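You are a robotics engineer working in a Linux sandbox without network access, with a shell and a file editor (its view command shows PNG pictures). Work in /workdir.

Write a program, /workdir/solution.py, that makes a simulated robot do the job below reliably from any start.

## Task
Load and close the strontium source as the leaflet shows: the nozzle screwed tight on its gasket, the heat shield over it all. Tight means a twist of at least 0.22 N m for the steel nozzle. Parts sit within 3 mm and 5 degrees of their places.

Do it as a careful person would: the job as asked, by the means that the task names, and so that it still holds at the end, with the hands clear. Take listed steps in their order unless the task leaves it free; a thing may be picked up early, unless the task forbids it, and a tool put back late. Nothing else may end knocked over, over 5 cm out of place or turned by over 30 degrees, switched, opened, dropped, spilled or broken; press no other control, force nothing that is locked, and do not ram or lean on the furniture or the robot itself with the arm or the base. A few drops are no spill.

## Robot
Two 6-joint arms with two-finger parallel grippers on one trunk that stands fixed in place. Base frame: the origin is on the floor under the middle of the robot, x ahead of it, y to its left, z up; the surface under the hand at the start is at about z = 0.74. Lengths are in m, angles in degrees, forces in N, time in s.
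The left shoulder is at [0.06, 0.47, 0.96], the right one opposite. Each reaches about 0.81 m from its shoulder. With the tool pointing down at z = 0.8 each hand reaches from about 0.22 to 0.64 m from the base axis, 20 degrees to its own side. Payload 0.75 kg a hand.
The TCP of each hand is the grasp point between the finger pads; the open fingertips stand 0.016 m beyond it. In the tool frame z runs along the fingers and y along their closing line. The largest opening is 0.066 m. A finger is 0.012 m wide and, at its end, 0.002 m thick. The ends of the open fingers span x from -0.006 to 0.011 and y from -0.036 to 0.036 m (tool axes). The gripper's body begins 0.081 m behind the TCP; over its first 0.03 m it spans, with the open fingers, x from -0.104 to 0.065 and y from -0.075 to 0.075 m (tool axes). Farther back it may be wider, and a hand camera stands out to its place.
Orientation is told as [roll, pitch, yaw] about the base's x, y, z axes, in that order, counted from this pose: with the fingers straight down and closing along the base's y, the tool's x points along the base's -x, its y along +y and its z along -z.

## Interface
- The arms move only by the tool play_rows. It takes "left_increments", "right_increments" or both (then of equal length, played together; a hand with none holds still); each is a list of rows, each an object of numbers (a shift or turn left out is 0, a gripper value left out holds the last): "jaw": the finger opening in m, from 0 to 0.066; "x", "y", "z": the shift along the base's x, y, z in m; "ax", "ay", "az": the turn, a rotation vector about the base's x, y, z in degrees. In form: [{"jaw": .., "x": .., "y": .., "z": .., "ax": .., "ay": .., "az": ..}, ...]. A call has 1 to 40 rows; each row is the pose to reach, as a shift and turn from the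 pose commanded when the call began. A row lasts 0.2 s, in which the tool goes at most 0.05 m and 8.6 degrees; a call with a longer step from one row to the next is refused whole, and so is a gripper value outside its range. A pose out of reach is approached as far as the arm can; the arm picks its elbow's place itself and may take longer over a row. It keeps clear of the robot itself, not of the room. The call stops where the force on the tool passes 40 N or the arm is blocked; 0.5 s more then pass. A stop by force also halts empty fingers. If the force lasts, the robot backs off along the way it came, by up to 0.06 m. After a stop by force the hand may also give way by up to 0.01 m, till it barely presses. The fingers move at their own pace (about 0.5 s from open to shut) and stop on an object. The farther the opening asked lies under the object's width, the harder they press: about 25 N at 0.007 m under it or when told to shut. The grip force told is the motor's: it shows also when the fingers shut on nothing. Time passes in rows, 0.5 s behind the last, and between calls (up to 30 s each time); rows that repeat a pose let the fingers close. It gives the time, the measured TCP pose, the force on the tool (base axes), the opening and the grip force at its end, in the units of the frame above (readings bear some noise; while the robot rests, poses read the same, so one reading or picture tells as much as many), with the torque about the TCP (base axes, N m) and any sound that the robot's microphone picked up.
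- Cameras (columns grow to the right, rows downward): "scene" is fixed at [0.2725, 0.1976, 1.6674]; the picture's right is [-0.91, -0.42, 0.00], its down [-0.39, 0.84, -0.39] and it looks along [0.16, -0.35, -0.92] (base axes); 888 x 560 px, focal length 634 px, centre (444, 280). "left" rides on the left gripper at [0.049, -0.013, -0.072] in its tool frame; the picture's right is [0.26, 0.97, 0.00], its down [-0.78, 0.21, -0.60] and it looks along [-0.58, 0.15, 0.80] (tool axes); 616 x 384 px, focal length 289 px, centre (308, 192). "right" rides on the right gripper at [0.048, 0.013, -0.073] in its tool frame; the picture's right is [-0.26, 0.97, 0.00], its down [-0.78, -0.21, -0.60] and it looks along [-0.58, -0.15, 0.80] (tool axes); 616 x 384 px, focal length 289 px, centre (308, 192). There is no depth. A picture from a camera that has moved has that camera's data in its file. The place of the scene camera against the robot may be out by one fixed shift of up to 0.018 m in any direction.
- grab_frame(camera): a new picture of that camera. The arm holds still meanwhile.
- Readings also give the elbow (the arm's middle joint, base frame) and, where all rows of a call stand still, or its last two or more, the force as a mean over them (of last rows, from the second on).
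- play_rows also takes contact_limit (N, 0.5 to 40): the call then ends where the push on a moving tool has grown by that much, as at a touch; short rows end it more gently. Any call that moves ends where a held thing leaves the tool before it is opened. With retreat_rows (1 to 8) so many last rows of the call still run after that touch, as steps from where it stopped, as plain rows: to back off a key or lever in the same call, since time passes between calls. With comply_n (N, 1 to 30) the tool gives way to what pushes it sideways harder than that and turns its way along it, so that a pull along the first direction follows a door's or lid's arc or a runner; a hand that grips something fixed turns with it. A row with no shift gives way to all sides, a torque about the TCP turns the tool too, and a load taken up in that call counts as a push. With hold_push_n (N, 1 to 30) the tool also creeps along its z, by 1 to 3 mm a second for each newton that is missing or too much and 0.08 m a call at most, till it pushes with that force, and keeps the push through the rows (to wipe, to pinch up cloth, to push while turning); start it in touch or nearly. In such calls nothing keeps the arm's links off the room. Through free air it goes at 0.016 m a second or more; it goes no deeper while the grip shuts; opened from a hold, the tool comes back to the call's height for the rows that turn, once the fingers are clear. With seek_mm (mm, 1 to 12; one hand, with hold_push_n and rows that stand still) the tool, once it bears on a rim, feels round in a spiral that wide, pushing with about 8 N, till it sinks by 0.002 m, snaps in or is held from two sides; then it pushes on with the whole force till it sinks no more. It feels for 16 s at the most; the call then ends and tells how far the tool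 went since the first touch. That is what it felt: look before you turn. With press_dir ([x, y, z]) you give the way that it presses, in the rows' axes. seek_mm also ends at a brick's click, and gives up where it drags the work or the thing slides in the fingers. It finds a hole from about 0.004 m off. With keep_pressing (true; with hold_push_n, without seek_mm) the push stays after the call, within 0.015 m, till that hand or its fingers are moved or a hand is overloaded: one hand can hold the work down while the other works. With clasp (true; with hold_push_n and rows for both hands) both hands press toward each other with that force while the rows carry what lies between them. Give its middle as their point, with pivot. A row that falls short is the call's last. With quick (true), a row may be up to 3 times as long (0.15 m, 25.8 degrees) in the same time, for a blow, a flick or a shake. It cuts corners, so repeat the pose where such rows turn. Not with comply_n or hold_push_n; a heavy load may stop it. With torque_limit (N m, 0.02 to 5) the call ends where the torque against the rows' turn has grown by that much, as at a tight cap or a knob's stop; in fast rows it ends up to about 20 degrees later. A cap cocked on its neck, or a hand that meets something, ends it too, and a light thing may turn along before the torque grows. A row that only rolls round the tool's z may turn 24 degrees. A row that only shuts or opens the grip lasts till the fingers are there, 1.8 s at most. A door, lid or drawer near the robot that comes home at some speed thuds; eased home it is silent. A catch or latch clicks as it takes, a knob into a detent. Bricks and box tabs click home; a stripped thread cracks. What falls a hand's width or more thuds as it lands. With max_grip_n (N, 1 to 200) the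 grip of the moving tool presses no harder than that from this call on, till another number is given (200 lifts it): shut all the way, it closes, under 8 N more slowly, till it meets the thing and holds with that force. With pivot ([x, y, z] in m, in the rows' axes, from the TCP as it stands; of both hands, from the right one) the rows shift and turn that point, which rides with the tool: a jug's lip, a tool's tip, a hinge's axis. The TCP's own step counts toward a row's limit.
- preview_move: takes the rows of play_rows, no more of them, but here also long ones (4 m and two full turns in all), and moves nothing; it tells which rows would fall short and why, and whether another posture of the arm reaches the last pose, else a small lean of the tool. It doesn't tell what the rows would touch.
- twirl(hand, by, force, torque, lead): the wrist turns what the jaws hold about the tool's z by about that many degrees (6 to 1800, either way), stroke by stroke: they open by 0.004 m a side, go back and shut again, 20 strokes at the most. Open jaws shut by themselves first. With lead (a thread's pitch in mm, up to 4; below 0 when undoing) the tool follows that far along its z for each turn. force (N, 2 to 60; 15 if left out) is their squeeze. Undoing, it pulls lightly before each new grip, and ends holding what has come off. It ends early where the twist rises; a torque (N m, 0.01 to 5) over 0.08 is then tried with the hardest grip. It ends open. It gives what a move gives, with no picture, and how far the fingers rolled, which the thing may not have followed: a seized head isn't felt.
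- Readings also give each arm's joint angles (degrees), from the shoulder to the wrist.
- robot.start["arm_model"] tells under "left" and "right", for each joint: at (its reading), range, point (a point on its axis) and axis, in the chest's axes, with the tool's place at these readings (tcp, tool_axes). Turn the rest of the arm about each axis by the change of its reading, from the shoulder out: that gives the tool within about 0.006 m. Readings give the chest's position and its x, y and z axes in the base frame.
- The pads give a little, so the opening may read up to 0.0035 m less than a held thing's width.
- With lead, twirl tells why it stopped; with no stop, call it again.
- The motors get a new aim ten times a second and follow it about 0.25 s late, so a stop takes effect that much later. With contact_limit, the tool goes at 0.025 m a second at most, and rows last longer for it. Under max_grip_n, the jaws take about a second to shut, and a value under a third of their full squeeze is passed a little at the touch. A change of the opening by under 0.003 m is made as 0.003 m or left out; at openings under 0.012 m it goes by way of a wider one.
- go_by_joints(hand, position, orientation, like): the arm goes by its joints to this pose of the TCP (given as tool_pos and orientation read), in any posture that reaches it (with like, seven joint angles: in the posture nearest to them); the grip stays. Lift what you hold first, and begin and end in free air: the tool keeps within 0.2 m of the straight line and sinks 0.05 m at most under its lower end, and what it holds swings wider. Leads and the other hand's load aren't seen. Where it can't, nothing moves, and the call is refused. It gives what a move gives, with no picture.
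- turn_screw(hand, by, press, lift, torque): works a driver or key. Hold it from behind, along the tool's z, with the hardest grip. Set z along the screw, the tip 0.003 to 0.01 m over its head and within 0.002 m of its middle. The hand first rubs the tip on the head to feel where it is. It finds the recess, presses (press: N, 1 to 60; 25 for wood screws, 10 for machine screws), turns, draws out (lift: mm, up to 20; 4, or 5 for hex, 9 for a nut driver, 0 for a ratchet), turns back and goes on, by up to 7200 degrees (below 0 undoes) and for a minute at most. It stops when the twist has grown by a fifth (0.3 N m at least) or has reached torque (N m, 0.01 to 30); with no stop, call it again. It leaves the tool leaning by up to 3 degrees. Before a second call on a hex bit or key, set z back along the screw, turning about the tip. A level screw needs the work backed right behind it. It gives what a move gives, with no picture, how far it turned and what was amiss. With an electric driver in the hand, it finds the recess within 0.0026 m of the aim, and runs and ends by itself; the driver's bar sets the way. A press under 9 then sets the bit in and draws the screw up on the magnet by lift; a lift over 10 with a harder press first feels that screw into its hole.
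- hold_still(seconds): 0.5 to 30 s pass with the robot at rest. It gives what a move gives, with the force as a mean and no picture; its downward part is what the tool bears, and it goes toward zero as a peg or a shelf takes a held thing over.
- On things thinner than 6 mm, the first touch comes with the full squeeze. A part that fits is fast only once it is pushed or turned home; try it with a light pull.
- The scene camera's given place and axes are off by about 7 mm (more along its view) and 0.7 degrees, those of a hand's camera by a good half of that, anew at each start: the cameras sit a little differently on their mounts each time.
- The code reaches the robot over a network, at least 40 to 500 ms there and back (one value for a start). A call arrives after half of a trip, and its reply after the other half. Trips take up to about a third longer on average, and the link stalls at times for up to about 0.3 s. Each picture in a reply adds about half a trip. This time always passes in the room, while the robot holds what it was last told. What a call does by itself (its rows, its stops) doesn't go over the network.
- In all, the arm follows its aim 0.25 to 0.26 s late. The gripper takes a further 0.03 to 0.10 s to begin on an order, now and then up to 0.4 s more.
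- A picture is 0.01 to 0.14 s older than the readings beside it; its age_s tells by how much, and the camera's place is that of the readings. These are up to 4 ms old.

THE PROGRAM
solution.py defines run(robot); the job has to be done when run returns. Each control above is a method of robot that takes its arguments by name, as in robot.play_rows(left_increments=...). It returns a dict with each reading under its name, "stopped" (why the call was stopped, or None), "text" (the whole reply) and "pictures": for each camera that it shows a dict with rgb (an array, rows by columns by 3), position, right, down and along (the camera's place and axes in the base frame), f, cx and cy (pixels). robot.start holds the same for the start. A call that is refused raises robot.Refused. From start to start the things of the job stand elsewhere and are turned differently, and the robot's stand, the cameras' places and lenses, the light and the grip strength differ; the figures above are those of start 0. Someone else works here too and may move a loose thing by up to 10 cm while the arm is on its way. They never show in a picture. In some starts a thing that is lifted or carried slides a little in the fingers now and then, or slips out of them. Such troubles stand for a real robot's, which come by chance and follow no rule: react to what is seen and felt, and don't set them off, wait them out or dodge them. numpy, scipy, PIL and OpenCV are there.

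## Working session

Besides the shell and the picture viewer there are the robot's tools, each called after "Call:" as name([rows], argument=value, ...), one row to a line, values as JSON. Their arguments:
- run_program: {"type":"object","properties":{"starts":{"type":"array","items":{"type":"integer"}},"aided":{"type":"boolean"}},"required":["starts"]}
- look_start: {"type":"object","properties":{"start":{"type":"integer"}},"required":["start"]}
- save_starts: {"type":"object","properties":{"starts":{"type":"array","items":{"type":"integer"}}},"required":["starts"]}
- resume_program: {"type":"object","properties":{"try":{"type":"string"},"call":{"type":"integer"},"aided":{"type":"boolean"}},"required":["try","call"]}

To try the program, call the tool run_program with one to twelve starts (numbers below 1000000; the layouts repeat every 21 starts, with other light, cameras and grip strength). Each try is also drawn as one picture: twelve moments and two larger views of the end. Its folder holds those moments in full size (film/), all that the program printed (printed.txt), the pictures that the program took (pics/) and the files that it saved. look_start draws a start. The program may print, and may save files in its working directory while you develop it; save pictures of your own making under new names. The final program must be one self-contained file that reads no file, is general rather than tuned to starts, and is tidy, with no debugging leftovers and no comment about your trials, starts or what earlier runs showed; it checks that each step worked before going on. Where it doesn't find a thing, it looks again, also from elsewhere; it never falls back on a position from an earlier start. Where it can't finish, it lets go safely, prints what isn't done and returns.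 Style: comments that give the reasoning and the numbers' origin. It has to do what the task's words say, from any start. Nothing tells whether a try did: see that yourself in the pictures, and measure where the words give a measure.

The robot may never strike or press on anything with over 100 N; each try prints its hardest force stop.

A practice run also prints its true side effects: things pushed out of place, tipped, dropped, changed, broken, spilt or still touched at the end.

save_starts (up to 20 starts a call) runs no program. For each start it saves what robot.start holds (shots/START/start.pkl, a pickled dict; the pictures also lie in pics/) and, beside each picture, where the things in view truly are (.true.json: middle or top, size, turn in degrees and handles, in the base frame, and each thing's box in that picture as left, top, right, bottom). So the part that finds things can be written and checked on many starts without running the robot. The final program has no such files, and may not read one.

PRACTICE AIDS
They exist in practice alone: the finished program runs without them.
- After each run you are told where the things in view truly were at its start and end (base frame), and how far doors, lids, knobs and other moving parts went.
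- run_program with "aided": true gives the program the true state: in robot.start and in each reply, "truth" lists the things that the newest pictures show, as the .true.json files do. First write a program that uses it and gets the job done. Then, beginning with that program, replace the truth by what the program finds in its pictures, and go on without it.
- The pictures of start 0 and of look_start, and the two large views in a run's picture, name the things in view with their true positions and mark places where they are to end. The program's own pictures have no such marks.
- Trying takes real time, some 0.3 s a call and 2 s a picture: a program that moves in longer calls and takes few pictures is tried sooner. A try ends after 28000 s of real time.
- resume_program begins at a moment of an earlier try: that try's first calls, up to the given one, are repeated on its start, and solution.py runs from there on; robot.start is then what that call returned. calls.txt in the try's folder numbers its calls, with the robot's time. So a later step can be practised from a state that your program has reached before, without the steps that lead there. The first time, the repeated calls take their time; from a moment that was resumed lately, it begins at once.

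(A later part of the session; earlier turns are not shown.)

```bash
cd /workdir && cat src/h_job.py
```

```text
# --------------------------------------------------------------------- job

# Views of the source for each arm's calibration: swing from the line to its shoulder, lean and sideways tilt
# (degrees), distance (m) and finger opening (m). They differ enough to tell the joints' offsets apart.
CALIBRATION_VIEWS = [(0, 10, 0, 0.24, OPEN), (35, 15, 6, 0.2, 0.04), (-35, 15, -6, 0.2, OPEN),
                     (-15, 35, 6, 0.18, 0.04), (20, 30, -6, 0.16, OPEN), (0, 5, 0, 0.16, OPEN)]
# Where a part is aimed, beside the measured mouth of its seat, at the first try and at the later ones.
SEARCH = np.array([(0, 0, 0), (0, 0, 0), (0.6, 0, 0), (-0.3, 0.5, 0), (-0.3, -0.5, 0)]) * MM
# The nozzle's lower end over the body's top when it stands loose on its thread, and when it is screwed home.
NOZZLE_LOOSE, NOZZLE_HOME = 10.8 * MM, 6.5 * MM
# The task asks for 0.22 N m. The reading is good to about 0.05 N m, so half as much again is aimed at;
# if the fingers slip before that, the lower figure will do.
TWIST_WANTED, TWIST_ENOUGH = 0.34, 0.27


class Job:
    def __init__(self, robot):
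        self.robot = robot
        self.arms = [Arm(robot, name) for name in SIDE]
        self.parts = make_parts()
        self.crucible, self.slug, self.gasket, self.nozzle, self.shield = self.parts[2:]
        self.room = Room(self.arms, self.parts)
        self.scene_error = np.zeros(3)           # from where the scene camera puts things to where they are
        self.anchors = {}                        # for each arm, its last posture at the source and its error there
        self.seated = []
        self.twists = []                         # all readings of the twist on the nozzle
        self.tight = False

    # ---- finding things

    def overviews(self):
        """Pictures of the whole mat: three by the scene camera, then some by each hand from high up."""
        for _ in range(3):
            self.room.park(*self.arms)
            yield View(self.robot.grab_frame(camera="scene")["pictures"]["scene"]).moved(frame(self.scene_error))
        for arm in self.arms:
            for lookout in LOOKOUTS[arm.name]:
                self.room.park(*self.arms)
                arm.glide(lookout)
                view = arm.look()
                arm.glide(PARKED[arm.name])
                yield view

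    def begin(self):
        """Find source, leaflet and parts, and calibrate the arms."""
        room = self.room
        for arm in self.arms:
            arm.glide(PARKED[arm.name])          # the hands start high over the table, and this leads up and back
        for view in self.overviews():
            room.source, score = source_from_above(view)
            LOG('source', room.source[:3, 3], 'score %.2f' % score)
            if score > 0.55:
                break
        else:
            raise Trouble("the source is not to be seen")
        scene, from_above = next(self.overviews()) if view.arm else view, room.source[:3, 3]
        room.leaflet = find_leaflet(scene, room.source)[1]
        self.survey(scene)
        self.calibrate()
        if view is scene:
            self.scene_error = (room.source[:3, 3] - from_above) * [1, 1, 0]
        room.leaflet = shifted(room.leaflet, self.scene_error)
        for part in self.parts:
            part.pose = None
        LOG('scene error', self.scene_error / MM)

    def search(self, view, part):
        """Matches (score, pose), best first, of a loose part anywhere on this job's mat."""
        room, centre = self.room, np.r_[self.room.source[:2, 3], TABLE]
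        view, others = room.screened(view, part), [one for one in self.parts if one is not part and one.pose is not None]

        def allowed(places):
            return room.on_mat(places, -0.04) & (norm((places - centre)[:, :2]) > FLANGE_RADIUS) \
                & view.shows(places) & ~room.behind_leaflet(places, view.eye)

        # In its block the slug is hard to tell from above, so there the block is looked for.
        matches = [match for height, lying in part.rests if height != SLUG_HOLE[2]
                   for match in find_part(view, part, centre + height * UP, 0.45, lying, allowed)
                   if all(norm(part.middle(match[1]) - one.middle(one.pose)) > 0.9 * (part.radius + one.radius) for one in others)]
        score, block = find_block(view, part, centre, 0.45, allowed) if part is self.slug else (0, None)
        if score > 0.15:
            room.stands[part] = [[*carry(block, [x, 0, 0])[:2], 24 * MM, TABLE + 22 * MM] for x in np.linspace(-60, 60, 6) * MM]
            matches.append((score, block @ frame(SLUG_HOLE)))
        return sorted(matches, key=lambda match: -match[0])

    def survey(self, view):
        """Bring the loose parts' places up to date from an overview, beginning with those easiest to tell."""
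        grain = view.grain(1.0)
        loose = [part for part in (self.shield, self.gasket, *self.parts[:2], self.slug, self.crucible, self.nozzle)
                 if part not in self.seated]
        for part in loose:
            if part.pose is not None and not view.arm and best_match(view, part, [part.pose], 0.01, grain)[0] < 0.6 * part.score:
                part.pose = None
        for part in (part for part in loose if part.pose is None):
            matches = [pose for score, pose in self.search(view, part) if score > 0.15
                       and all(norm(part.middle(pose) - place) > 0.02 for place in part.not_at)]
            if matches:
                self.note(part, matches[0])
                part.score = best_match(view, part, [part.pose], 0.01, grain)[0]
                LOG('   survey', part.name, (part.pose[:3, 3] / MM).round(), 'tilt %d score %.2f' % (tilt_of(part.pose) / DEG, part.score))

    def note(self, part, pose):
        part.pose = pose
        if part is self.gasket and pose[2, 3] > TABLE + PEG_SHOULDER / 2:
            PEG.pose = frame([*pose[:2, 3], TABLE])
            self.room.stands[part] = PEG.posts()

    def calibrate(self):
        room = self.room
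        calibration = Calibration(self.arms, room.source)
        for arm in self.arms:
            good, located = 0, False
            for swing, lean, tilt, distance, jaw in CALIBRATION_VIEWS * 2:
                target = room.source[:3, 3]
                try:
                    if not room.visit(arm, target, outward(arm, target) + swing * DEG, lean * DEG, distance, tilt * DEG, jaw):
                        continue
                    views = [arm.look()]
                    if not located:
                        for opening in (0.04, 0.014):
                            arm.set_jaw(opening)
                            views.append(arm.look())
                        arm.mount = find_mount(views)
                except Trouble as trouble:
                    print(trouble)
                    continue
                for view in views:
                    view.refresh()
                    fingers = fit_fingers(view)
                    LOG(arm.name, 'fingers %.2f' % fingers.share, (gap(view.tool, fingers.pose)[:3] / MM).round(2))
                    if fingers.share > 0.6:
                        located = True
                        calibration.add(view, fingers, fingers=True)
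                        calibration.solve()
                view = views[0]
                view.refresh()
                fit = fit_shape([view], source_shape, calibration.source, [5 * MM] * 3 + [2 * DEG] * 3, (8, 6, 4, 3, 2, 2))
                if fit.share < 0.7:
                    fit = first_source_fit(view, calibration.source)
                LOG(arm.name, 'source %.2f' % fit.share, (gap(calibration.source, fit.pose) / ([MM] * 3 + [DEG] * 3)).round(2))
                if fit.share > 0.6:
                    good += 1
                    calibration.add(view, fit)
                    calibration.solve()
                    room.source = calibration.source
                if good >= len(CALIBRATION_VIEWS) and located:
                    break
            if good < 4 or not located:
                raise Trouble("the %s camera cannot be calibrated on the source" % arm.name)
            room.park(arm)
        LOG('cal', room.source[:3, 3], [(arm.zero / DEG).round(2) for arm in self.arms])

    def anchored(self, view, part, needed=False):
        """A hand camera's view for measuring a part at the source, which it is lined up with.

        What is left after the calibration is mostly under a millimetre, but up to 4 mm in unusual postures.
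        """
        source, arm = self.room.source, view.arm
        joints, motion = self.anchors.get(arm, (np.inf, None))
        kept = np.abs(view.joints - joints).max() < 0.3 * DEG
        motion = motion if kept else np.eye(4)
        bare = self.room.screened(view.moved(motion), None)
        for scale, reaches, enough in ((1, (4, 3, 2, 2), 0.68), (4, (8, 6, 4, 3, 2, 2), 0.5)):
            spread = spread_about(source, frame(view.eye), np.repeat([0.7 * MM, 0.25 * DEG], 3) * scale)
            fit = fit_shape([bare], source_shape, source, spread, reaches)
            LOG('      anchor', view.arm.name, 'kept' * int(kept), 'share %.2f n %d' % (fit.share, fit.count), (gap(source, fit.pose) / ([MM] * 3 + [DEG] * 3)).round(2))
            if fit.share > enough and fit.count > 40:
                motion, kept = source @ invert(fit.pose) @ motion, True
                self.anchors[arm] = (view.joints, motion)
                break
        if needed and not kept:
            raise Trouble("the %s camera cannot make out the source" % arm.name)
        return self.room.screened(view.moved(motion), part)

    # ---- taking a part

    def sight(self, arm, part, views, reach):
        """Look at a resting part once more and fit it in all these views. Tells whether it is there."""
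        views.append(self.room.screened(arm.look(), part))
        score, fit = fit_resting(views[-1:], part, part.middle(part.pose), reach)
        KEEP('sight', views[-1], (part.name, fit.pose))
        LOG('   sight', part.name, 'score %.2f share %.2f' % (score, fit.share), (gap(part.pose, fit.pose)[:3] / MM).round(1))
        if score < part.least_score:
            return False
        if norm(part.middle(fit.pose) - part.middle(part.pose)) > 6 * MM:
            del views[:-1]                       # it has been moved since the earlier views
        if len(views) > 1:
            score, fit = fit_resting(views, part, part.middle(fit.pose), 4 * MM)
            LOG('     both score %.2f share %.2f' % (score, fit.share), (fit.place / MM).round(1))
        LOG('     truth', TRUE(part, fit.pose, self.room.source))
        self.note(part, fit.pose)
        return True

    def approach(self, part, seat):
        """Look at a part from the side, and then along the way in. Gives its grasp, or None if it is not there."""
        room, views, middle = self.room, [], part.middle(part.pose)
        try:
            arm, tool, hold = plan_grasp(room, part, seat)
            facing = bearing(np.cross(tool[:3, 1], UP))
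        except Trouble:
            arm, facing = min(self.arms, key=lambda arm: norm(middle - SHOULDER[arm.name])), 0
        across = min(facing + np.array([-115, -65, 65, 115]) * DEG, key=lambda azimuth: abs(wrap(azimuth - outward(arm, middle))))
        if not (room.visit(arm, middle, across, 15 * DEG, 0.15 + 2 * part.radius) and self.sight(arm, part, views, 0.03)):
            part.not_at.append(middle)
            return None
        for _ in range(3):
            before = part.pose
            try:
                arm, tool, hold = plan_grasp(room, part, seat)
            except Trouble:
                part.not_at.append(middle)       # more likely than not, something else was taken for the part
                return None
            room.park(room.other(arm))
            room.travel(arm, backed(tool), jaw=OPEN)
            if not self.sight(arm, part, views, 0.02):
                return None
            if norm(part.middle(before) - part.middle(part.pose)) < 5 * MM and before[:3, 2] @ part.pose[:3, 2] > 0.98:
                # The same grasp on the part as it was last measured.
                swing = turn(np.cross(before[:3, 2], part.pose[:3, 2]))
                return arm, frame(part.pose[:3, 3], swing) @ frame(-before[:3, 3]) @ tool, hold
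        raise Trouble("the %s does not keep its place" % part.name)

    def pick_up(self, part, arm, tool, hold):
        """From the backed-off pose of a grasp, take the part and lift it."""
        arm.move([backed(tool, 0.025)], 0.008, jaw=part.grip_width + TAKING_ROOM)
        for _ in range(3):
            arm.move([tool], 0.004, rest=2)
            LOG('   at grasp', (tool[:3, :3].T @ gap(tool, arm.pose)[:3] / MM).round(1), (gap(tool, arm.pose)[3:] / DEG).round(1))
            if near(arm.pose, tool, 2.5 * MM, 2 * DEG):
                break
        part.handle()
        arm.grip(part.grip_force)
        LOG('   gripped', arm.width, arm.squeeze)
        if not arm.grips(part):
            part.pose = None
            raise Trouble("the fingers have missed the %s" % part.name)
        arm.part, arm.hold, part.pose = part, hold, None
        arm.move([shifted(arm.pose, 0.02 * UP)], 0.004, free=False, rest=0)
        arm.move([shifted(arm.pose, (BACK_OFF - 0.02) * UP)], 0.008)

    def fetch(self, part, seat):
        """Find a loose part and pick it up."""
        for view in self.overviews():
            self.survey(view)
            if part.pose is not None:
                grasp = self.approach(part, seat)
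                if grasp:
                    return self.pick_up(part, *grasp)
                part.pose = None
                self.room.retries += 1
        part.not_at = []
        raise Trouble("the %s is not to be found" % part.name)

    # ---- seating a part

    def measure(self, arm):
        """Where the held part is, seen by its own hand's camera and by the other hand's from the side."""
        part = arm.part
        if not arm.grips(part):
            raise Trouble("the %s has left the fingers" % part.name)
        views = [self.anchored(self.room.other(arm).look(), part, needed=True), self.anchored(arm.look(), part)]
        # A part seldom slides or swings far, so the fit of a wider search has to be clearly better.
        score, fit = fit_held(views, part, arm.hold, 2.5 * MM, 6 * DEG)
        for swing, wanted, margin in ((24 * DEG, 1, 0.03), (75 * DEG, 0.45, 0.08)):
            if score < wanted:
                wide = fit_held(views, part, arm.hold, 10 * MM, swing)
                score, fit = wide if wide[0] > score + margin else (score, fit)
        for view in views:
            KEEP('held', view, (part.name, fit.pose))
        LOG('   held score %.2f share %.2f n %d' % (score, fit.share, fit.count), 'moved', (arm.pose[:3, :3].T @ gap(arm.pose @ arm.hold, fit.pose)[:3] / MM).round(2),
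            (arm.pose[:3, :3].T @ gap(arm.pose @ arm.hold, fit.pose)[3:] / DEG).round(1), 'force', arm.force)
        LOG('     truth', TRUE(part, fit.pose, self.room.source))
        if score < 0.33:
            raise Trouble("the %s cannot be made out in the fingers" % part.name)
        arm.hold = invert(arm.pose) @ fit.pose
        return fit.pose

    def observe(self, arm, seat, tool):
        """Bring the other hand's camera to where it sees the seat from the side, clear of the tool's way."""
        observer, target = self.room.other(arm), seat.at(seat.gate)
        straight, facing = outward(observer, target), bearing(np.cross(tool[:3, 1], UP))
        swing = min(wrap(facing + np.array([-90, 90]) * DEG - straight), key=abs)
        self.room.visit(observer, target, straight + np.clip(swing, -25 * DEG, 25 * DEG), 40 * DEG,
                        0.15 + 1.5 * arm.part.radius, coming=[tool, backed(tool)])

    def present(self, arm, seat):
        """Hold the part over its seat and measure it there. Gives the height at which it is to be let go."""
        for _ in range(3):
            planned = arm.hold
            tool = plan_seating(self.room, arm, arm.part, planned, seat)[1]
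            if tool is None:
                break
            release = (tool @ planned)[2, 3]
            self.room.travel(arm, shifted(tool, (seat.clear + 0.025 - release) * UP))
            self.observe(arm, seat, tool)
            self.measure(arm)
            if alike(arm.hold, planned):
                return release
        raise Trouble("the %s cannot be seated as it is held" % arm.part.name)

    def insert(self, arm, seat):
        def upright(height):
            """The tool's pose that holds the part upright over its seat."""
            return frame(seat.at(height), righted(arm.pose @ arm.hold)[:3, :3]) @ invert(arm.hold)

        release, planned = self.present(arm, seat), arm.hold
        arm.move([upright(seat.clear + 0.015), upright(seat.gate + 8 * MM)], 3 * MM, rest=2)
        for search in SEARCH:
            pose = self.measure(arm)
            if not alike(arm.hold, planned):
                raise Trouble("the %s has shifted in the fingers" % arm.part.name)
            if tilt_of(pose) > 1.5 * DEG or norm(pose[:3, 3] - seat.at(seat.gate + 7 * MM)) > 4 * MM:
                arm.move([upright(seat.gate + 14 * MM), upright(seat.gate + 8 * MM)], 2 * MM, rest=2)
                self.measure(arm)
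            arm.thread(arm.hold[:3, 3], seat.at(seat.gate) + search, 3.5 * MM)
            pose = self.measure(arm)
            off, depth = norm(pose[:2, 3] - seat.place[:2]), seat.gate - pose[2, 3]
            LOG('   off', ((pose[:2, 3] - seat.place[:2]) / MM).round(2), 'depth %.1f tilt %.1f' % (depth / MM, tilt_of(pose) / DEG))
            if depth > 2 * MM and off < 5 * MM:
                break
            arm.move([shifted(arm.pose, (depth + 9 * MM) * UP)], 3 * MM, free=False)
        else:
            raise Trouble("the %s does not go in" % arm.part.name)
        for height in np.linspace(pose[2, 3], release, int(max(pose[2, 3] - release + 0.011, 0) / 0.012) + 1)[1:]:
            arm.move([upright(height)], 2.5 * MM, free=False, rest=2)
            LOG('   down', (((arm.pose @ arm.hold)[:3, 3] - seat.at(height)) / MM).round(1), 'left %.1f' % ((height - seat.place[2]) / MM), arm.force)
            if (arm.pose @ arm.hold)[2, 3] > height + 8 * MM:
                break                            # the hand wedges it in the bore; let go, it slides home
        self.let_go(arm)

    def let_go(self, arm):
        part = arm.part
        arm.relax()
        part.pose, arm.part = arm.pose @ arm.hold, None
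        arm.set_jaw(part.grip_width + LEAVING_ROOM)
        arm.move([backed(arm.pose)], 0.006, free=False)

    def put_down(self, arm, seat):
        """Put the held part on the mat, to take it afresh."""
        self.room.park(self.room.other(arm))
        tool = plan_resting(self.room, arm, seat)
        LOG('   put down', (tool @ arm.hold)[:3, 3], 'tilt %d' % (tilt_of(tool @ arm.hold) / DEG))
        self.room.travel(arm, shifted(tool, BACK_OFF * UP))
        arm.move([shifted(tool, 0.012 * UP)], 0.006)
        arm.move([shifted(tool, -1 * MM * UP)], 0.003, free=False, rest=2)
        part = arm.part
        self.let_go(arm)
        self.room.park(arm)
        part.pose = None                         # it may topple or roll, so it is looked for anew

    def inspect(self, part, seat):
        """The pose of a part that sits or sticks in its seat, seen by both hands' cameras; None if it is not there."""
        target = seat.at(max(seat.gate, seat.place[2] + part.length / 2))
        for arm in filter(parked, self.arms):
            self.room.visit(arm, target, outward(arm, target), 35 * DEG, 0.15 + 1.5 * part.radius)
        views = [self.anchored(arm.look(), part) for arm in self.arms]
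        for view in views:
            KEEP('seated', view, (part.name, seat.pose))
        for low, high in ((-2 * MM, 2 * MM), (3 * MM, seat.gate - seat.place[2] + 3 * MM)):
            score, fit = fit_seated(views, part, seat, low, high)
            LOG('   inspect score %.2f share %.2f' % (score, fit.share), ((fit.place - seat.place) / MM).round(1), 'tilt %.1f' % (tilt_of(fit.pose) / DEG))
            LOG('     truth', TRUE(part, fit.pose, self.room.source))
            if score > 0.35:
                return fit.pose
        return None

    def seat_of(self, part):
        """The depths were measured on seated parts."""
        source = self.room.source
        top, neck = source[2, 3], source[2, 3] + NECK_HEIGHT
        clear = max([neck] + [one.pose[2, 3] + one.length for one in self.seated if one is not part])
        if part in self.parts[:2]:
            return Seat(frame(carry(source, HOLES[self.parts.index(part)] - 32 * MM * UP)), top, clear)
        crucible = top - 20 * MM
        rim = crucible + self.crucible.length
        height, gate = {self.crucible: (crucible, neck), self.slug: (crucible + 3.5 * MM, rim), self.gasket: (neck, rim),
                        self.nozzle: (top + NOZZLE_LOOSE, neck + self.gasket.length), self.shield: (top - BODY_HEIGHT, top)}[part]
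        return Seat(frame([*source[:2, 3], height]), gate, clear)

    def raise_load(self, arm, seat):
        """Draw a held part straight up, if it is in its seat or low over it."""
        place = (arm.pose @ arm.hold)[:3, 3]
        if norm(place[:2] - seat.place[:2]) < 0.02 and place[2] < seat.clear + 0.01:
            arm.move([shifted(arm.pose, (seat.clear + 0.02 - place[2]) * UP)], 0.004, free=False)

    def recover(self, seat):
        """After a trouble: find out whether the part is still held, get clear and park the empty hands."""
        for arm in self.arms:
            with suppress(Trouble):
                if arm.part:
                    arm.grip(arm.part.grip_force)
                    arm.part = arm.part if arm.grips(arm.part) else None
                if arm.part:
                    self.raise_load(arm, seat)
                else:
                    arm.set_jaw(arm.jaw or arm.width + TAKING_ROOM)
                    if arm.pose[2, 3] < seat.clear + 0.02:
                        arm.move([backed(arm.pose)], 0.006, free=False)
                if arm.adrift or not arm.part:
                    self.room.park(arm)
        self.room.retries += 1

    def install(self, part):
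        """Fetch a part, put it in and check it; after a trouble, go on from the state that things are in."""
        LOG('==', part.name)
        seat, maybe_in, misses, troubles = self.seat_of(part), False, 0, 0
        self.room.retries = 0
        for _ in range(24):
            KEEP('state', None, SNAP(self))
            arm = next((arm for arm in self.arms if arm.part), None)
            try:
                if arm is None and not maybe_in:
                    self.fetch(part, seat)
                elif arm is None:
                    part.pose, maybe_in = self.inspect(part, seat), False
                    if part.pose is not None and abs(part.pose[2, 3] - seat.place[2]) < 2.8 * MM and tilt_of(part.pose) < 5 * DEG:
                        part.pose = seat.pose
                        return self.seated.append(part)
                    if part.pose is not None:
                        print("the %s is not home and is taken out again" % part.name)
                        arm, tool, hold = plan_grasp(self.room, part, seat)
                        self.room.park(self.room.other(arm))
                        self.room.travel(arm, backed(tool))
                        self.pick_up(part, arm, tool, hold)
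                        self.raise_load(arm, seat)
                elif misses < 3 and plan_seating(self.room, arm, part, arm.hold, seat)[1] is not None:
                    maybe_in, misses = True, misses + 1
                    self.insert(arm, seat)
                else:
                    maybe_in, misses = False, 0
                    self.put_down(arm, seat)
            except Trouble as trouble:
                print(trouble)
                LOG('TROUBLE', trouble)
                maybe_in, troubles = part.handled, troubles + 1
                self.recover(seat)
                if troubles > 7:
                    break
        raise Trouble("the %s could not be put in" % part.name)

    # ---- tightening the nozzle

    def stroke(self, arm, start):
        """One turning stroke from the tool's start pose. Gives the highest twist that the nozzle has borne."""
        nozzle, axis = self.nozzle, self.nozzle.pose[:3, 3]
        facing, turned, peak = outward(arm, axis) + STROKE / 2, 0, 0
        if not near(arm.pose, start, 0.03, 20 * DEG):
            self.room.travel(arm, backed(start), jaw=nozzle.grip_width + TAKING_ROOM)
        for _ in range(2):
            if not near(arm.pose, start, 4 * MM, 4 * DEG):
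                arm.move([start], 0.004, rest=2)
                arm.relax()
        arm.follow([swivelled(arm, axis, facing)], free=False)
        arm.grip(FULL_GRIP)
        LOG('   grip', arm.width, arm.squeeze, arm.force, (gap(start, arm.pose) / ([MM] * 3 + [DEG] * 3)).round(1), 'truth', TRUE(nozzle, nozzle.pose, None))
        if not arm.grips(nozzle):
            raise Trouble("the fingers have missed the nozzle")
        twist = 0
        while turned < STROKE and peak < TWIST_WANTED:
            # On the gasket the twist grows by 0.04 N m a degree, so short steps follow its first rise.
            turned += (1.5 if twist > 0.1 else 7.5) * DEG
            arm.follow([swivelled(arm, axis, facing - turned)], free=False, rest=0)
            self.twists.append(-arm.torque @ arm.pose[:3, 2])
            # Most readings are those of the free-running thread: they tell the wrist's own friction.
            before, twist = twist, self.twists[-1] - np.clip(np.median(self.twists), 0.04, 0.12)
            peak = max(peak, (before + twist) / 2)
            LOG('        turned %.1f twist %.2f' % (turned / DEG, self.twists[-1]), arm.width, arm.force, (gap(start, arm.pose)[:3] / MM).round(1))
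        LOG('   stroke %.0f peak %.2f base %.2f' % (turned / DEG, peak, np.median(self.twists)), 'truth', TRUE(nozzle, nozzle.pose, None))
        arm.relax()
        arm.set_jaw(nozzle.grip_width + TAKING_ROOM)
        arm.follow([swivelled(arm, axis, facing - angle) for angle in np.linspace(turned, 0, 8)], free=False)
        return peak

    def tighten(self):
        """Screw the nozzle down until it bears the twist at a fresh grip too, and is seen to be home."""
        room, nozzle, seat = self.room, self.nozzle, self.seat_of(self.nozzle)
        home = room.source[2, 3] + NOZZLE_HOME
        room.park(*self.arms)
        KEEP('state', None, SNAP(self))
        # At this height the pads lie well on the nozzle's flats, and the fingertips clear the heaters by 15 mm.
        arm, start = plan_turning(room, seat.at(home + 26 * MM))
        LOG('== tighten', arm.name, 'lean %.0f' % (180 - tilt_of(start) / DEG))
        peaks = [0, 0]
        # The thread takes about twelve strokes.
        for _ in range(24):
            try:
                peaks.append(self.stroke(arm, start))
                if min(peaks[-2:]) > TWIST_WANTED or min(peaks[-3:]) > TWIST_ENOUGH:
                    arm.move([backed(arm.pose)], 0.006, free=False)
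                    nozzle.pose = self.inspect(nozzle, Seat(frame(seat.at(home)), seat.gate, seat.clear))
                    self.tight = nozzle.pose is not None and nozzle.pose[2, 3] < home + 1.5 * MM
                    nozzle.pose = frame(seat.at(home)) if self.tight else seat.pose
                    if self.tight:
                        return
                    raise Trouble("the nozzle binds before it is home")
            except Trouble as trouble:
                print(trouble)
                LOG('TROUBLE', trouble)
                self.recover(seat)
        raise Trouble("the nozzle could not be screwed tight")

    def leave(self):
        """Put down what is still held, get the hands clear, and tell what is not done."""
        for arm in sorted(self.arms, key=lambda arm: arm.part is None):
            for _ in range(3):
                with suppress(Trouble):
                    if arm.part:
                        self.put_down(arm, self.seat_of(arm.part))
                    self.room.park(arm)
        undone = ["the %s is not in" % part.name for part in self.parts if part not in self.seated]
        undone += [] if self.tight else ["the nozzle is not tight"]
        print("Not done: %s." % ", ".join(undone) if undone else "The source is loaded and closed.")
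```

```bash
cd /workdir && cat src/b_arm.py src/z_main.py src/hook.py
```

```text
# ------------------------------------------------------------------ motion

OPEN = 0.066
# How much each joint is used to aim a part sideways, and a safe share of its dead band to skip when it
# turns round. Forearm roll and wrist pitch have the least friction for their lever.
AIMING = np.array([0.1, 0, 0.1, 1, 1, 0]) ** 2
SLACK = np.array([0, 0, 0, 0.08, 0.15, 0]) * DEG


class Friction:
    """A Kalman filter for how far each joint's aim must lead the joint to move it.

    Friction holds a joint until its aim leaves a dead band, and the arm's weight shifts that band. The state
    is the shift for each metre of lever (6), the bands' middles without it (6) and their half widths (6).
    The starting values are typical ones from stepping the joints to and fro; every move refines them.
    """

    def __init__(self, name):
        self.name = name
        self.state = np.array([0, 4.2, 0.8, 2.5, 1.5, 0, 0, 0.85, 0, 0, 0, 0, 0.15, 1.2, 0.4, 0.12, 0.15, 0.15]) * DEG
        self.doubt = np.diag((np.r_[0, 1.5, 1.5, 2, 2, 0, 0.1, 0.5, 0.4, 0.2, 0.2, 0.1, 0.1, 0.4, 0.2, 0.15, 0.15, 0.15] * DEG) ** 2)

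    def slope(self, joints, way):
        return np.hstack([np.diag(jacobian(self.name, joints)[2]), np.eye(6), np.diag(way)])

    def lead(self, joints, way):
        """The lead at which the joints go this way (+1 or -1 each), or with 0 the middle of the band."""
        return self.slope(joints, way) @ self.state

    def unsettle(self, amount):
        """Sag and friction change with posture and load; amount 1 stands for a wholly new posture."""
        drift = np.r_[np.zeros(6), 0.1, 0.4, 0.3, 0.1, 0.15, 0.1, 0.04, 0.2, 0.12, 0.05, 0.06, 0.04] * DEG
        self.doubt += np.diag(drift ** 2) * min(amount, 1)

    def learn(self, joints, way, lead, noise):
        """Joints that have just moved freely rest at the edge of their bands."""
        moved = way != 0
        slope = self.slope(joints, way)[moved]
        gain = self.doubt @ slope.T @ np.linalg.inv(slope @ self.doubt @ slope.T + np.diag(noise[moved] ** 2))
        self.state += gain @ (lead[moved] - slope @ self.state)
        self.doubt -= gain @ slope @ self.doubt


class Arm:
    """One arm: its readings, its calibration and moves that allow for the joints' friction."""

    def __init__(self, robot, name):
        self.robot, self.name = robot, name
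        self.zero = np.zeros(6)                  # true joint angle minus its reading
        self.friction = Friction(name)
        self.take(robot.start)
        self.aim = forward(name, self.at_ease)   # the pose last commanded, which rows count from
        self.adrift = True                       # whether that pose is only a guess, as at the start and after a stop
        self.jaw = self.width
        self.given_mount = invert(self.pose) @ View(robot.start["pictures"][name]).pose
        self.mount = self.given_mount            # the camera in the tool frame
        self.part = self.hold = None             # the part in the fingers, and its pose in the tool frame

    def take(self, reply):
        """Keep this arm's readings. The joints are worked out from the tool's pose, which has more digits."""
        name = self.name
        axes = Rotation.from_euler("xyz", reply[name + "_orientation"], degrees=True).as_matrix() @ DOWN
        self.joints = inverse(name, frame(reply[name + "_tool_pos"], axes))
        self.force = np.array(reply[name + "_wrist_force"])
        self.torque = np.array(reply[name + "_wrist_torque"])
        self.width = reply[name + "_width"]
        self.squeeze = reply[name + "_finger_force"]
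        self.reply = reply

    @property
    def pose(self):
        """Where the tool truly is."""
        return self.pose_at(self.joints)

    @property
    def lead(self):
        """How far each joint's aim is ahead of its reading."""
        return wrap(inverse(self.name, self.aim) - self.joints)

    @property
    def at_ease(self):
        """The joints' aims at which the arm stays where it is and pushes on nothing."""
        return self.joints + self.friction.lead(self.joints, np.zeros(6))

    def pose_at(self, joints):
        return forward(self.name, joints + self.zero)

    def joints_for(self, pose):
        return inverse(self.name, pose) - self.zero

    def play(self, aims, jaw=None, **options):
        """Command these joint aims, a row each; steps too long for a row are cut up."""
        poses, last = [], inverse(self.name, self.aim)
        for aim in aims:
            count = 1
            while True:
                part = [forward(self.name, last + (aim - last) * (k + 1) / count) for k in range(count)]
                steps = np.array([gap(a, b) for a, b in zip([poses[-1] if poses else self.aim] + part, part)])
                if norm(steps[:, :3]).max() < 0.048 and norm(steps[:, 3:]).max() < 8.3 * DEG:
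                    break
                count += 1
            poses += part
            last = aim
        if jaw is not None:
            self.jaw = float(np.clip(jaw, 0, OPEN))
        while poses:
            # A call takes 40 rows, and its rotation vectors must stay well under half a turn.
            steps = [gap(self.aim, pose) for pose in poses[:40]]
            count = next((k for k, step in enumerate(steps) if norm(step[3:]) > 150 * DEG), len(steps))
            rows = [dict(zip(("x", "y", "z", "ax", "ay", "az"), np.r_[step[:3], step[3:] / DEG].tolist()))
                    for step in steps[:count]]
            if jaw is not None:
                rows[0]["jaw"] = self.jaw
            try:
                self.take(self.robot.play_rows(**{self.name + "_increments": rows}, **options))
            except self.robot.Refused as refusal:
                raise Trouble("a move of the %s arm was refused: %s" % (self.name, refusal))
            # After a stop, or a row that fell short, the robot's commanded pose is wherever the arm got to.
            fault = self.reply["stopped"] or ("out of reach" in self.reply["text"] and "a pose was out of reach")
            if fault:
                self.aim, self.adrift = forward(self.name, self.at_ease), True
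                LOG('STOP', [line for line in self.reply["text"].split('\n') if 'reach' in line or 'stopped' in line])
                raise Trouble("the %s arm did not finish a move: %s" % (self.name, fault))
            self.aim, poses = poses[count - 1], poses[count:]

    def pin_aim(self):
        """In free air, command the guessed pose outright. A degree's error in it would upset a stretched elbow."""
        orientation = Rotation.from_matrix(self.aim[:3, :3] @ DOWN).as_euler("xyz", degrees=True)
        with suppress(self.robot.Refused):
            self.take(self.robot.go_by_joints(hand=self.name, position=self.aim[:3, 3].tolist(), orientation=orientation.tolist(),
                                              like=list(self.reply[self.name + "_joint angles"])))
            self.adrift = bool(self.reply["stopped"])

    def follow(self, path, jaw=None, free=True, rest=1, **options):
        """Move through these joint readings. Each joint's aim leads it by its dead band, in the way it goes."""
        start, lead = self.joints, self.lead
        aims, anchor, way, run = [], start.copy(), np.zeros(6), np.zeros(6)
        for joints in path:
            step = np.where(np.abs(joints - anchor) > 0.02 * DEG, joints - anchor, 0)
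            run = np.where(step * way < 0, 0, run) + np.abs(step)
            way, anchor = np.where(step != 0, np.sign(step), way), anchor + step
            before, lead = lead, np.where(way != 0, self.friction.lead(joints, way), lead)
            if not aims and len(path) > 1 and np.abs(lead - before).max() > 0.5 * DEG:
                aims.append(start + lead)        # cross the bands first, so that all joints set off together
            aims.append(joints + lead)
        self.play(aims + aims[-1:] * rest, jaw, **options)
        self.friction.unsettle(np.abs(self.joints - start).max() / (40 * DEG))
        if free and not self.adrift:
            went = ((self.joints - start) * way > 0.1 * DEG) | (run > 1.5 * DEG)
            speed = np.abs(path[-1] - (path[-2] if len(path) > 1 else start))
            self.friction.learn(self.joints, way * went, self.lead, 0.04 * DEG + 0.03 * speed)

    def glide(self, pose):
        """Go to a pose by the joints' shortest way, which must be known to be free."""
        goal = self.joints_for(pose)
        self.follow(list(np.linspace(self.joints, goal, int(np.abs(goal - self.joints).max() / (6 * DEG)) + 2)[1:]), rest=2)

    def move(self, poses, step, **options):
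        """Go through these tool poses in straight lines, by about one step a row."""
        path = []
        for start, end in zip([self.pose] + poses, poses):
            way = gap(start, end)
            count = int(max(1, np.ceil(norm(way[:3]) / step), np.ceil(norm(way[3:]) / (6 * DEG))))
            path += [self.joints_for(nudged(start, way * (k + 1) / count)) for k in range(count)]
        self.follow(path, **options)

    def thread(self, point, mouth, depth):
        """Lower a point of the tool through a mouth just below it, until it is that deep or meets something.

        From rest the joints stick and then jump, the heavy ones by a millimetre or more. So the light wrist
        joints do the aiming, and the shoulder alone, whose arc is nearly upright here, does the lowering.
        """
        way, stalled = np.zeros(6), 0
        falling = self.friction.lead(self.joints, np.ones(6))[1]     # the lead at which the shoulder goes down
        step = np.eye(6)[1] * max(falling - 0.5 * DEG - self.lead[1], 0)
        for _ in range(60):
            tip, slope = carry(self.pose, point), jacobian(self.name, self.joints + self.zero)
            lever = slope[:3] + np.cross(slope[3:].T, tip - self.pose[:3, 3]).T
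            over = tip[2] - mouth[2]
            off = (mouth + lever[:, 1] / lever[2, 1] * max(over, 0) - tip)[:2]
            if over > 1 * MM:
                falling = max(falling, self.lead[1])
            # Leading by 0.8 degrees more than in free air, the shoulder presses with about 3 N.
            pressing = self.lead[1] > falling + 0.8 * DEG
            stalled += pressing
            LOG('        over %.1f off' % (over / MM), (off / MM).round(2), 'lead %.2f' % ((self.lead[1] - falling) / DEG), self.force)
            if over < -depth or stalled > 4:
                return
            if norm(off) > 0.15 * MM:
                shift = unit(off) * np.clip(norm(off), 0.3 * MM, 0.8 * MM)
                aiming = AIMING * (np.linalg.solve(lever[:2] * AIMING @ lever[:2].T, shift) @ lever[:2])
                before, way = way, np.where(np.abs(aiming) * norm(lever.T) > 0.12 * MM, np.sign(aiming), way)
                step += aiming + SLACK * (way - before)
            if not pressing and (norm(off) < 0.35 * MM or not 0 < over < 4.5 * MM):
                step[1] += 0.13 * DEG
            self.play([inverse(self.name, self.aim) + step])
            step = np.zeros(6)

    def relax(self):
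        self.play([self.at_ease])

    def grip(self, force):
        self.set_jaw(0, max_grip_n=force)

    def set_jaw(self, jaw, **options):
        self.play([inverse(self.name, self.aim)] * 2, jaw, **options)

    def grips(self, part):
        """The pads give, so the opening reads up to 3.5 mm less than a held part's width."""
        return -5 * MM < self.width - part.grip_width < 2.5 * MM

    def look(self):
        view = View(self.robot.grab_frame(camera=self.name)["pictures"][self.name], self)
        self.joints = view.joints.copy()         # the picture's readings are the newest
        return view


def run(robot):
    job = Job(robot)
    try:
        job.begin()
        for part in job.parts:
            job.install(part)
            if part is job.nozzle:
                job.tighten()
    except Trouble as trouble:
        print("Giving up: %s." % trouble)
    job.leave()

import pickle as _pk,traceback as _tb
_L=[];_K=[];_CALLS=[]
np.set_printoptions(suppress=True,precision=4,linewidth=200)
def LOG(*a): _L.append('[%d] '%len(_CALLS)+' '.join(str(x) for x in a))
def KEEP(tag,v,extra=None):
    _K.append(dict(tag=tag,extra=extra,call=len(_CALLS),**({} if v is None else dict(pose=v.pose,arm=v.arm.name if v.arm else None,joints=getattr(v,'joints',None),width=getattr(v,'width',None),tool=getattr(v,'tool',None)))))
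def SNAP(J):
    return _pk.dumps(dict(arms=[dict({k:v for k,v in vars(a).items() if k in('zero','aim','adrift','jaw','mount','given_mount','hold')},fr=vars(a.friction),part=a.part and a.part.name) for a in J.arms],
      parts=[{k:v for k,v in vars(p).items() if k in('pose','score','not_at','handled','rests')} for p in J.parts],source=J.room.source,leaflet=J.room.leaflet,stands={p.name:v for p,v in J.room.stands.items()},err=J.scene_error,seated=[p.name for p in J.seated]))
def TRUE(part,pose,source):
    T=[t for c in _CALLS[-2:] for t in c[2].get('truth',[]) if t['name'].endswith(part.name.split()[-1]) and 'centre' in t]
    if not T: return None
    c=carry(pose,part.length/2*UP);t=min(T[::-1],key=lambda t:round(norm(np.array(t['centre'])-c),2))
    return 'c %s z %s tilt %s yaw %s minus fit %s'%(t['centre'],t.get('foot_top_z'),t.get('tilt'),t.get('yaw'),((np.array(t['centre'])-c)/MM).round(1))
class _Spy:
    def __init__(s,r): s._r=r;s.start=r.start;s.Refused=r.Refused
    def __getattr__(s,n):
        f=getattr(s._r,n)
        def g(**k):
            o=f(**k)
            q=dict(o)
            if 'pictures' in q: q['pictures']={c:{**p,'rgb':cv2.imencode('.png',p['rgb'])[1]} for c,p in q['pictures'].items()}
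            _CALLS.append((n,k,q));return o
        return g
_run=run
def run(robot):
    try: _run(_Spy(robot))
    except Exception: print(_tb.format_exc()[-200:]);LOG(_tb.format_exc())
    finally:
        open('log.txt','w').write('\n'.join(_L)+'\n');_pk.dump((robot.start,_CALLS,_K),open('log.pkl','wb'))
```

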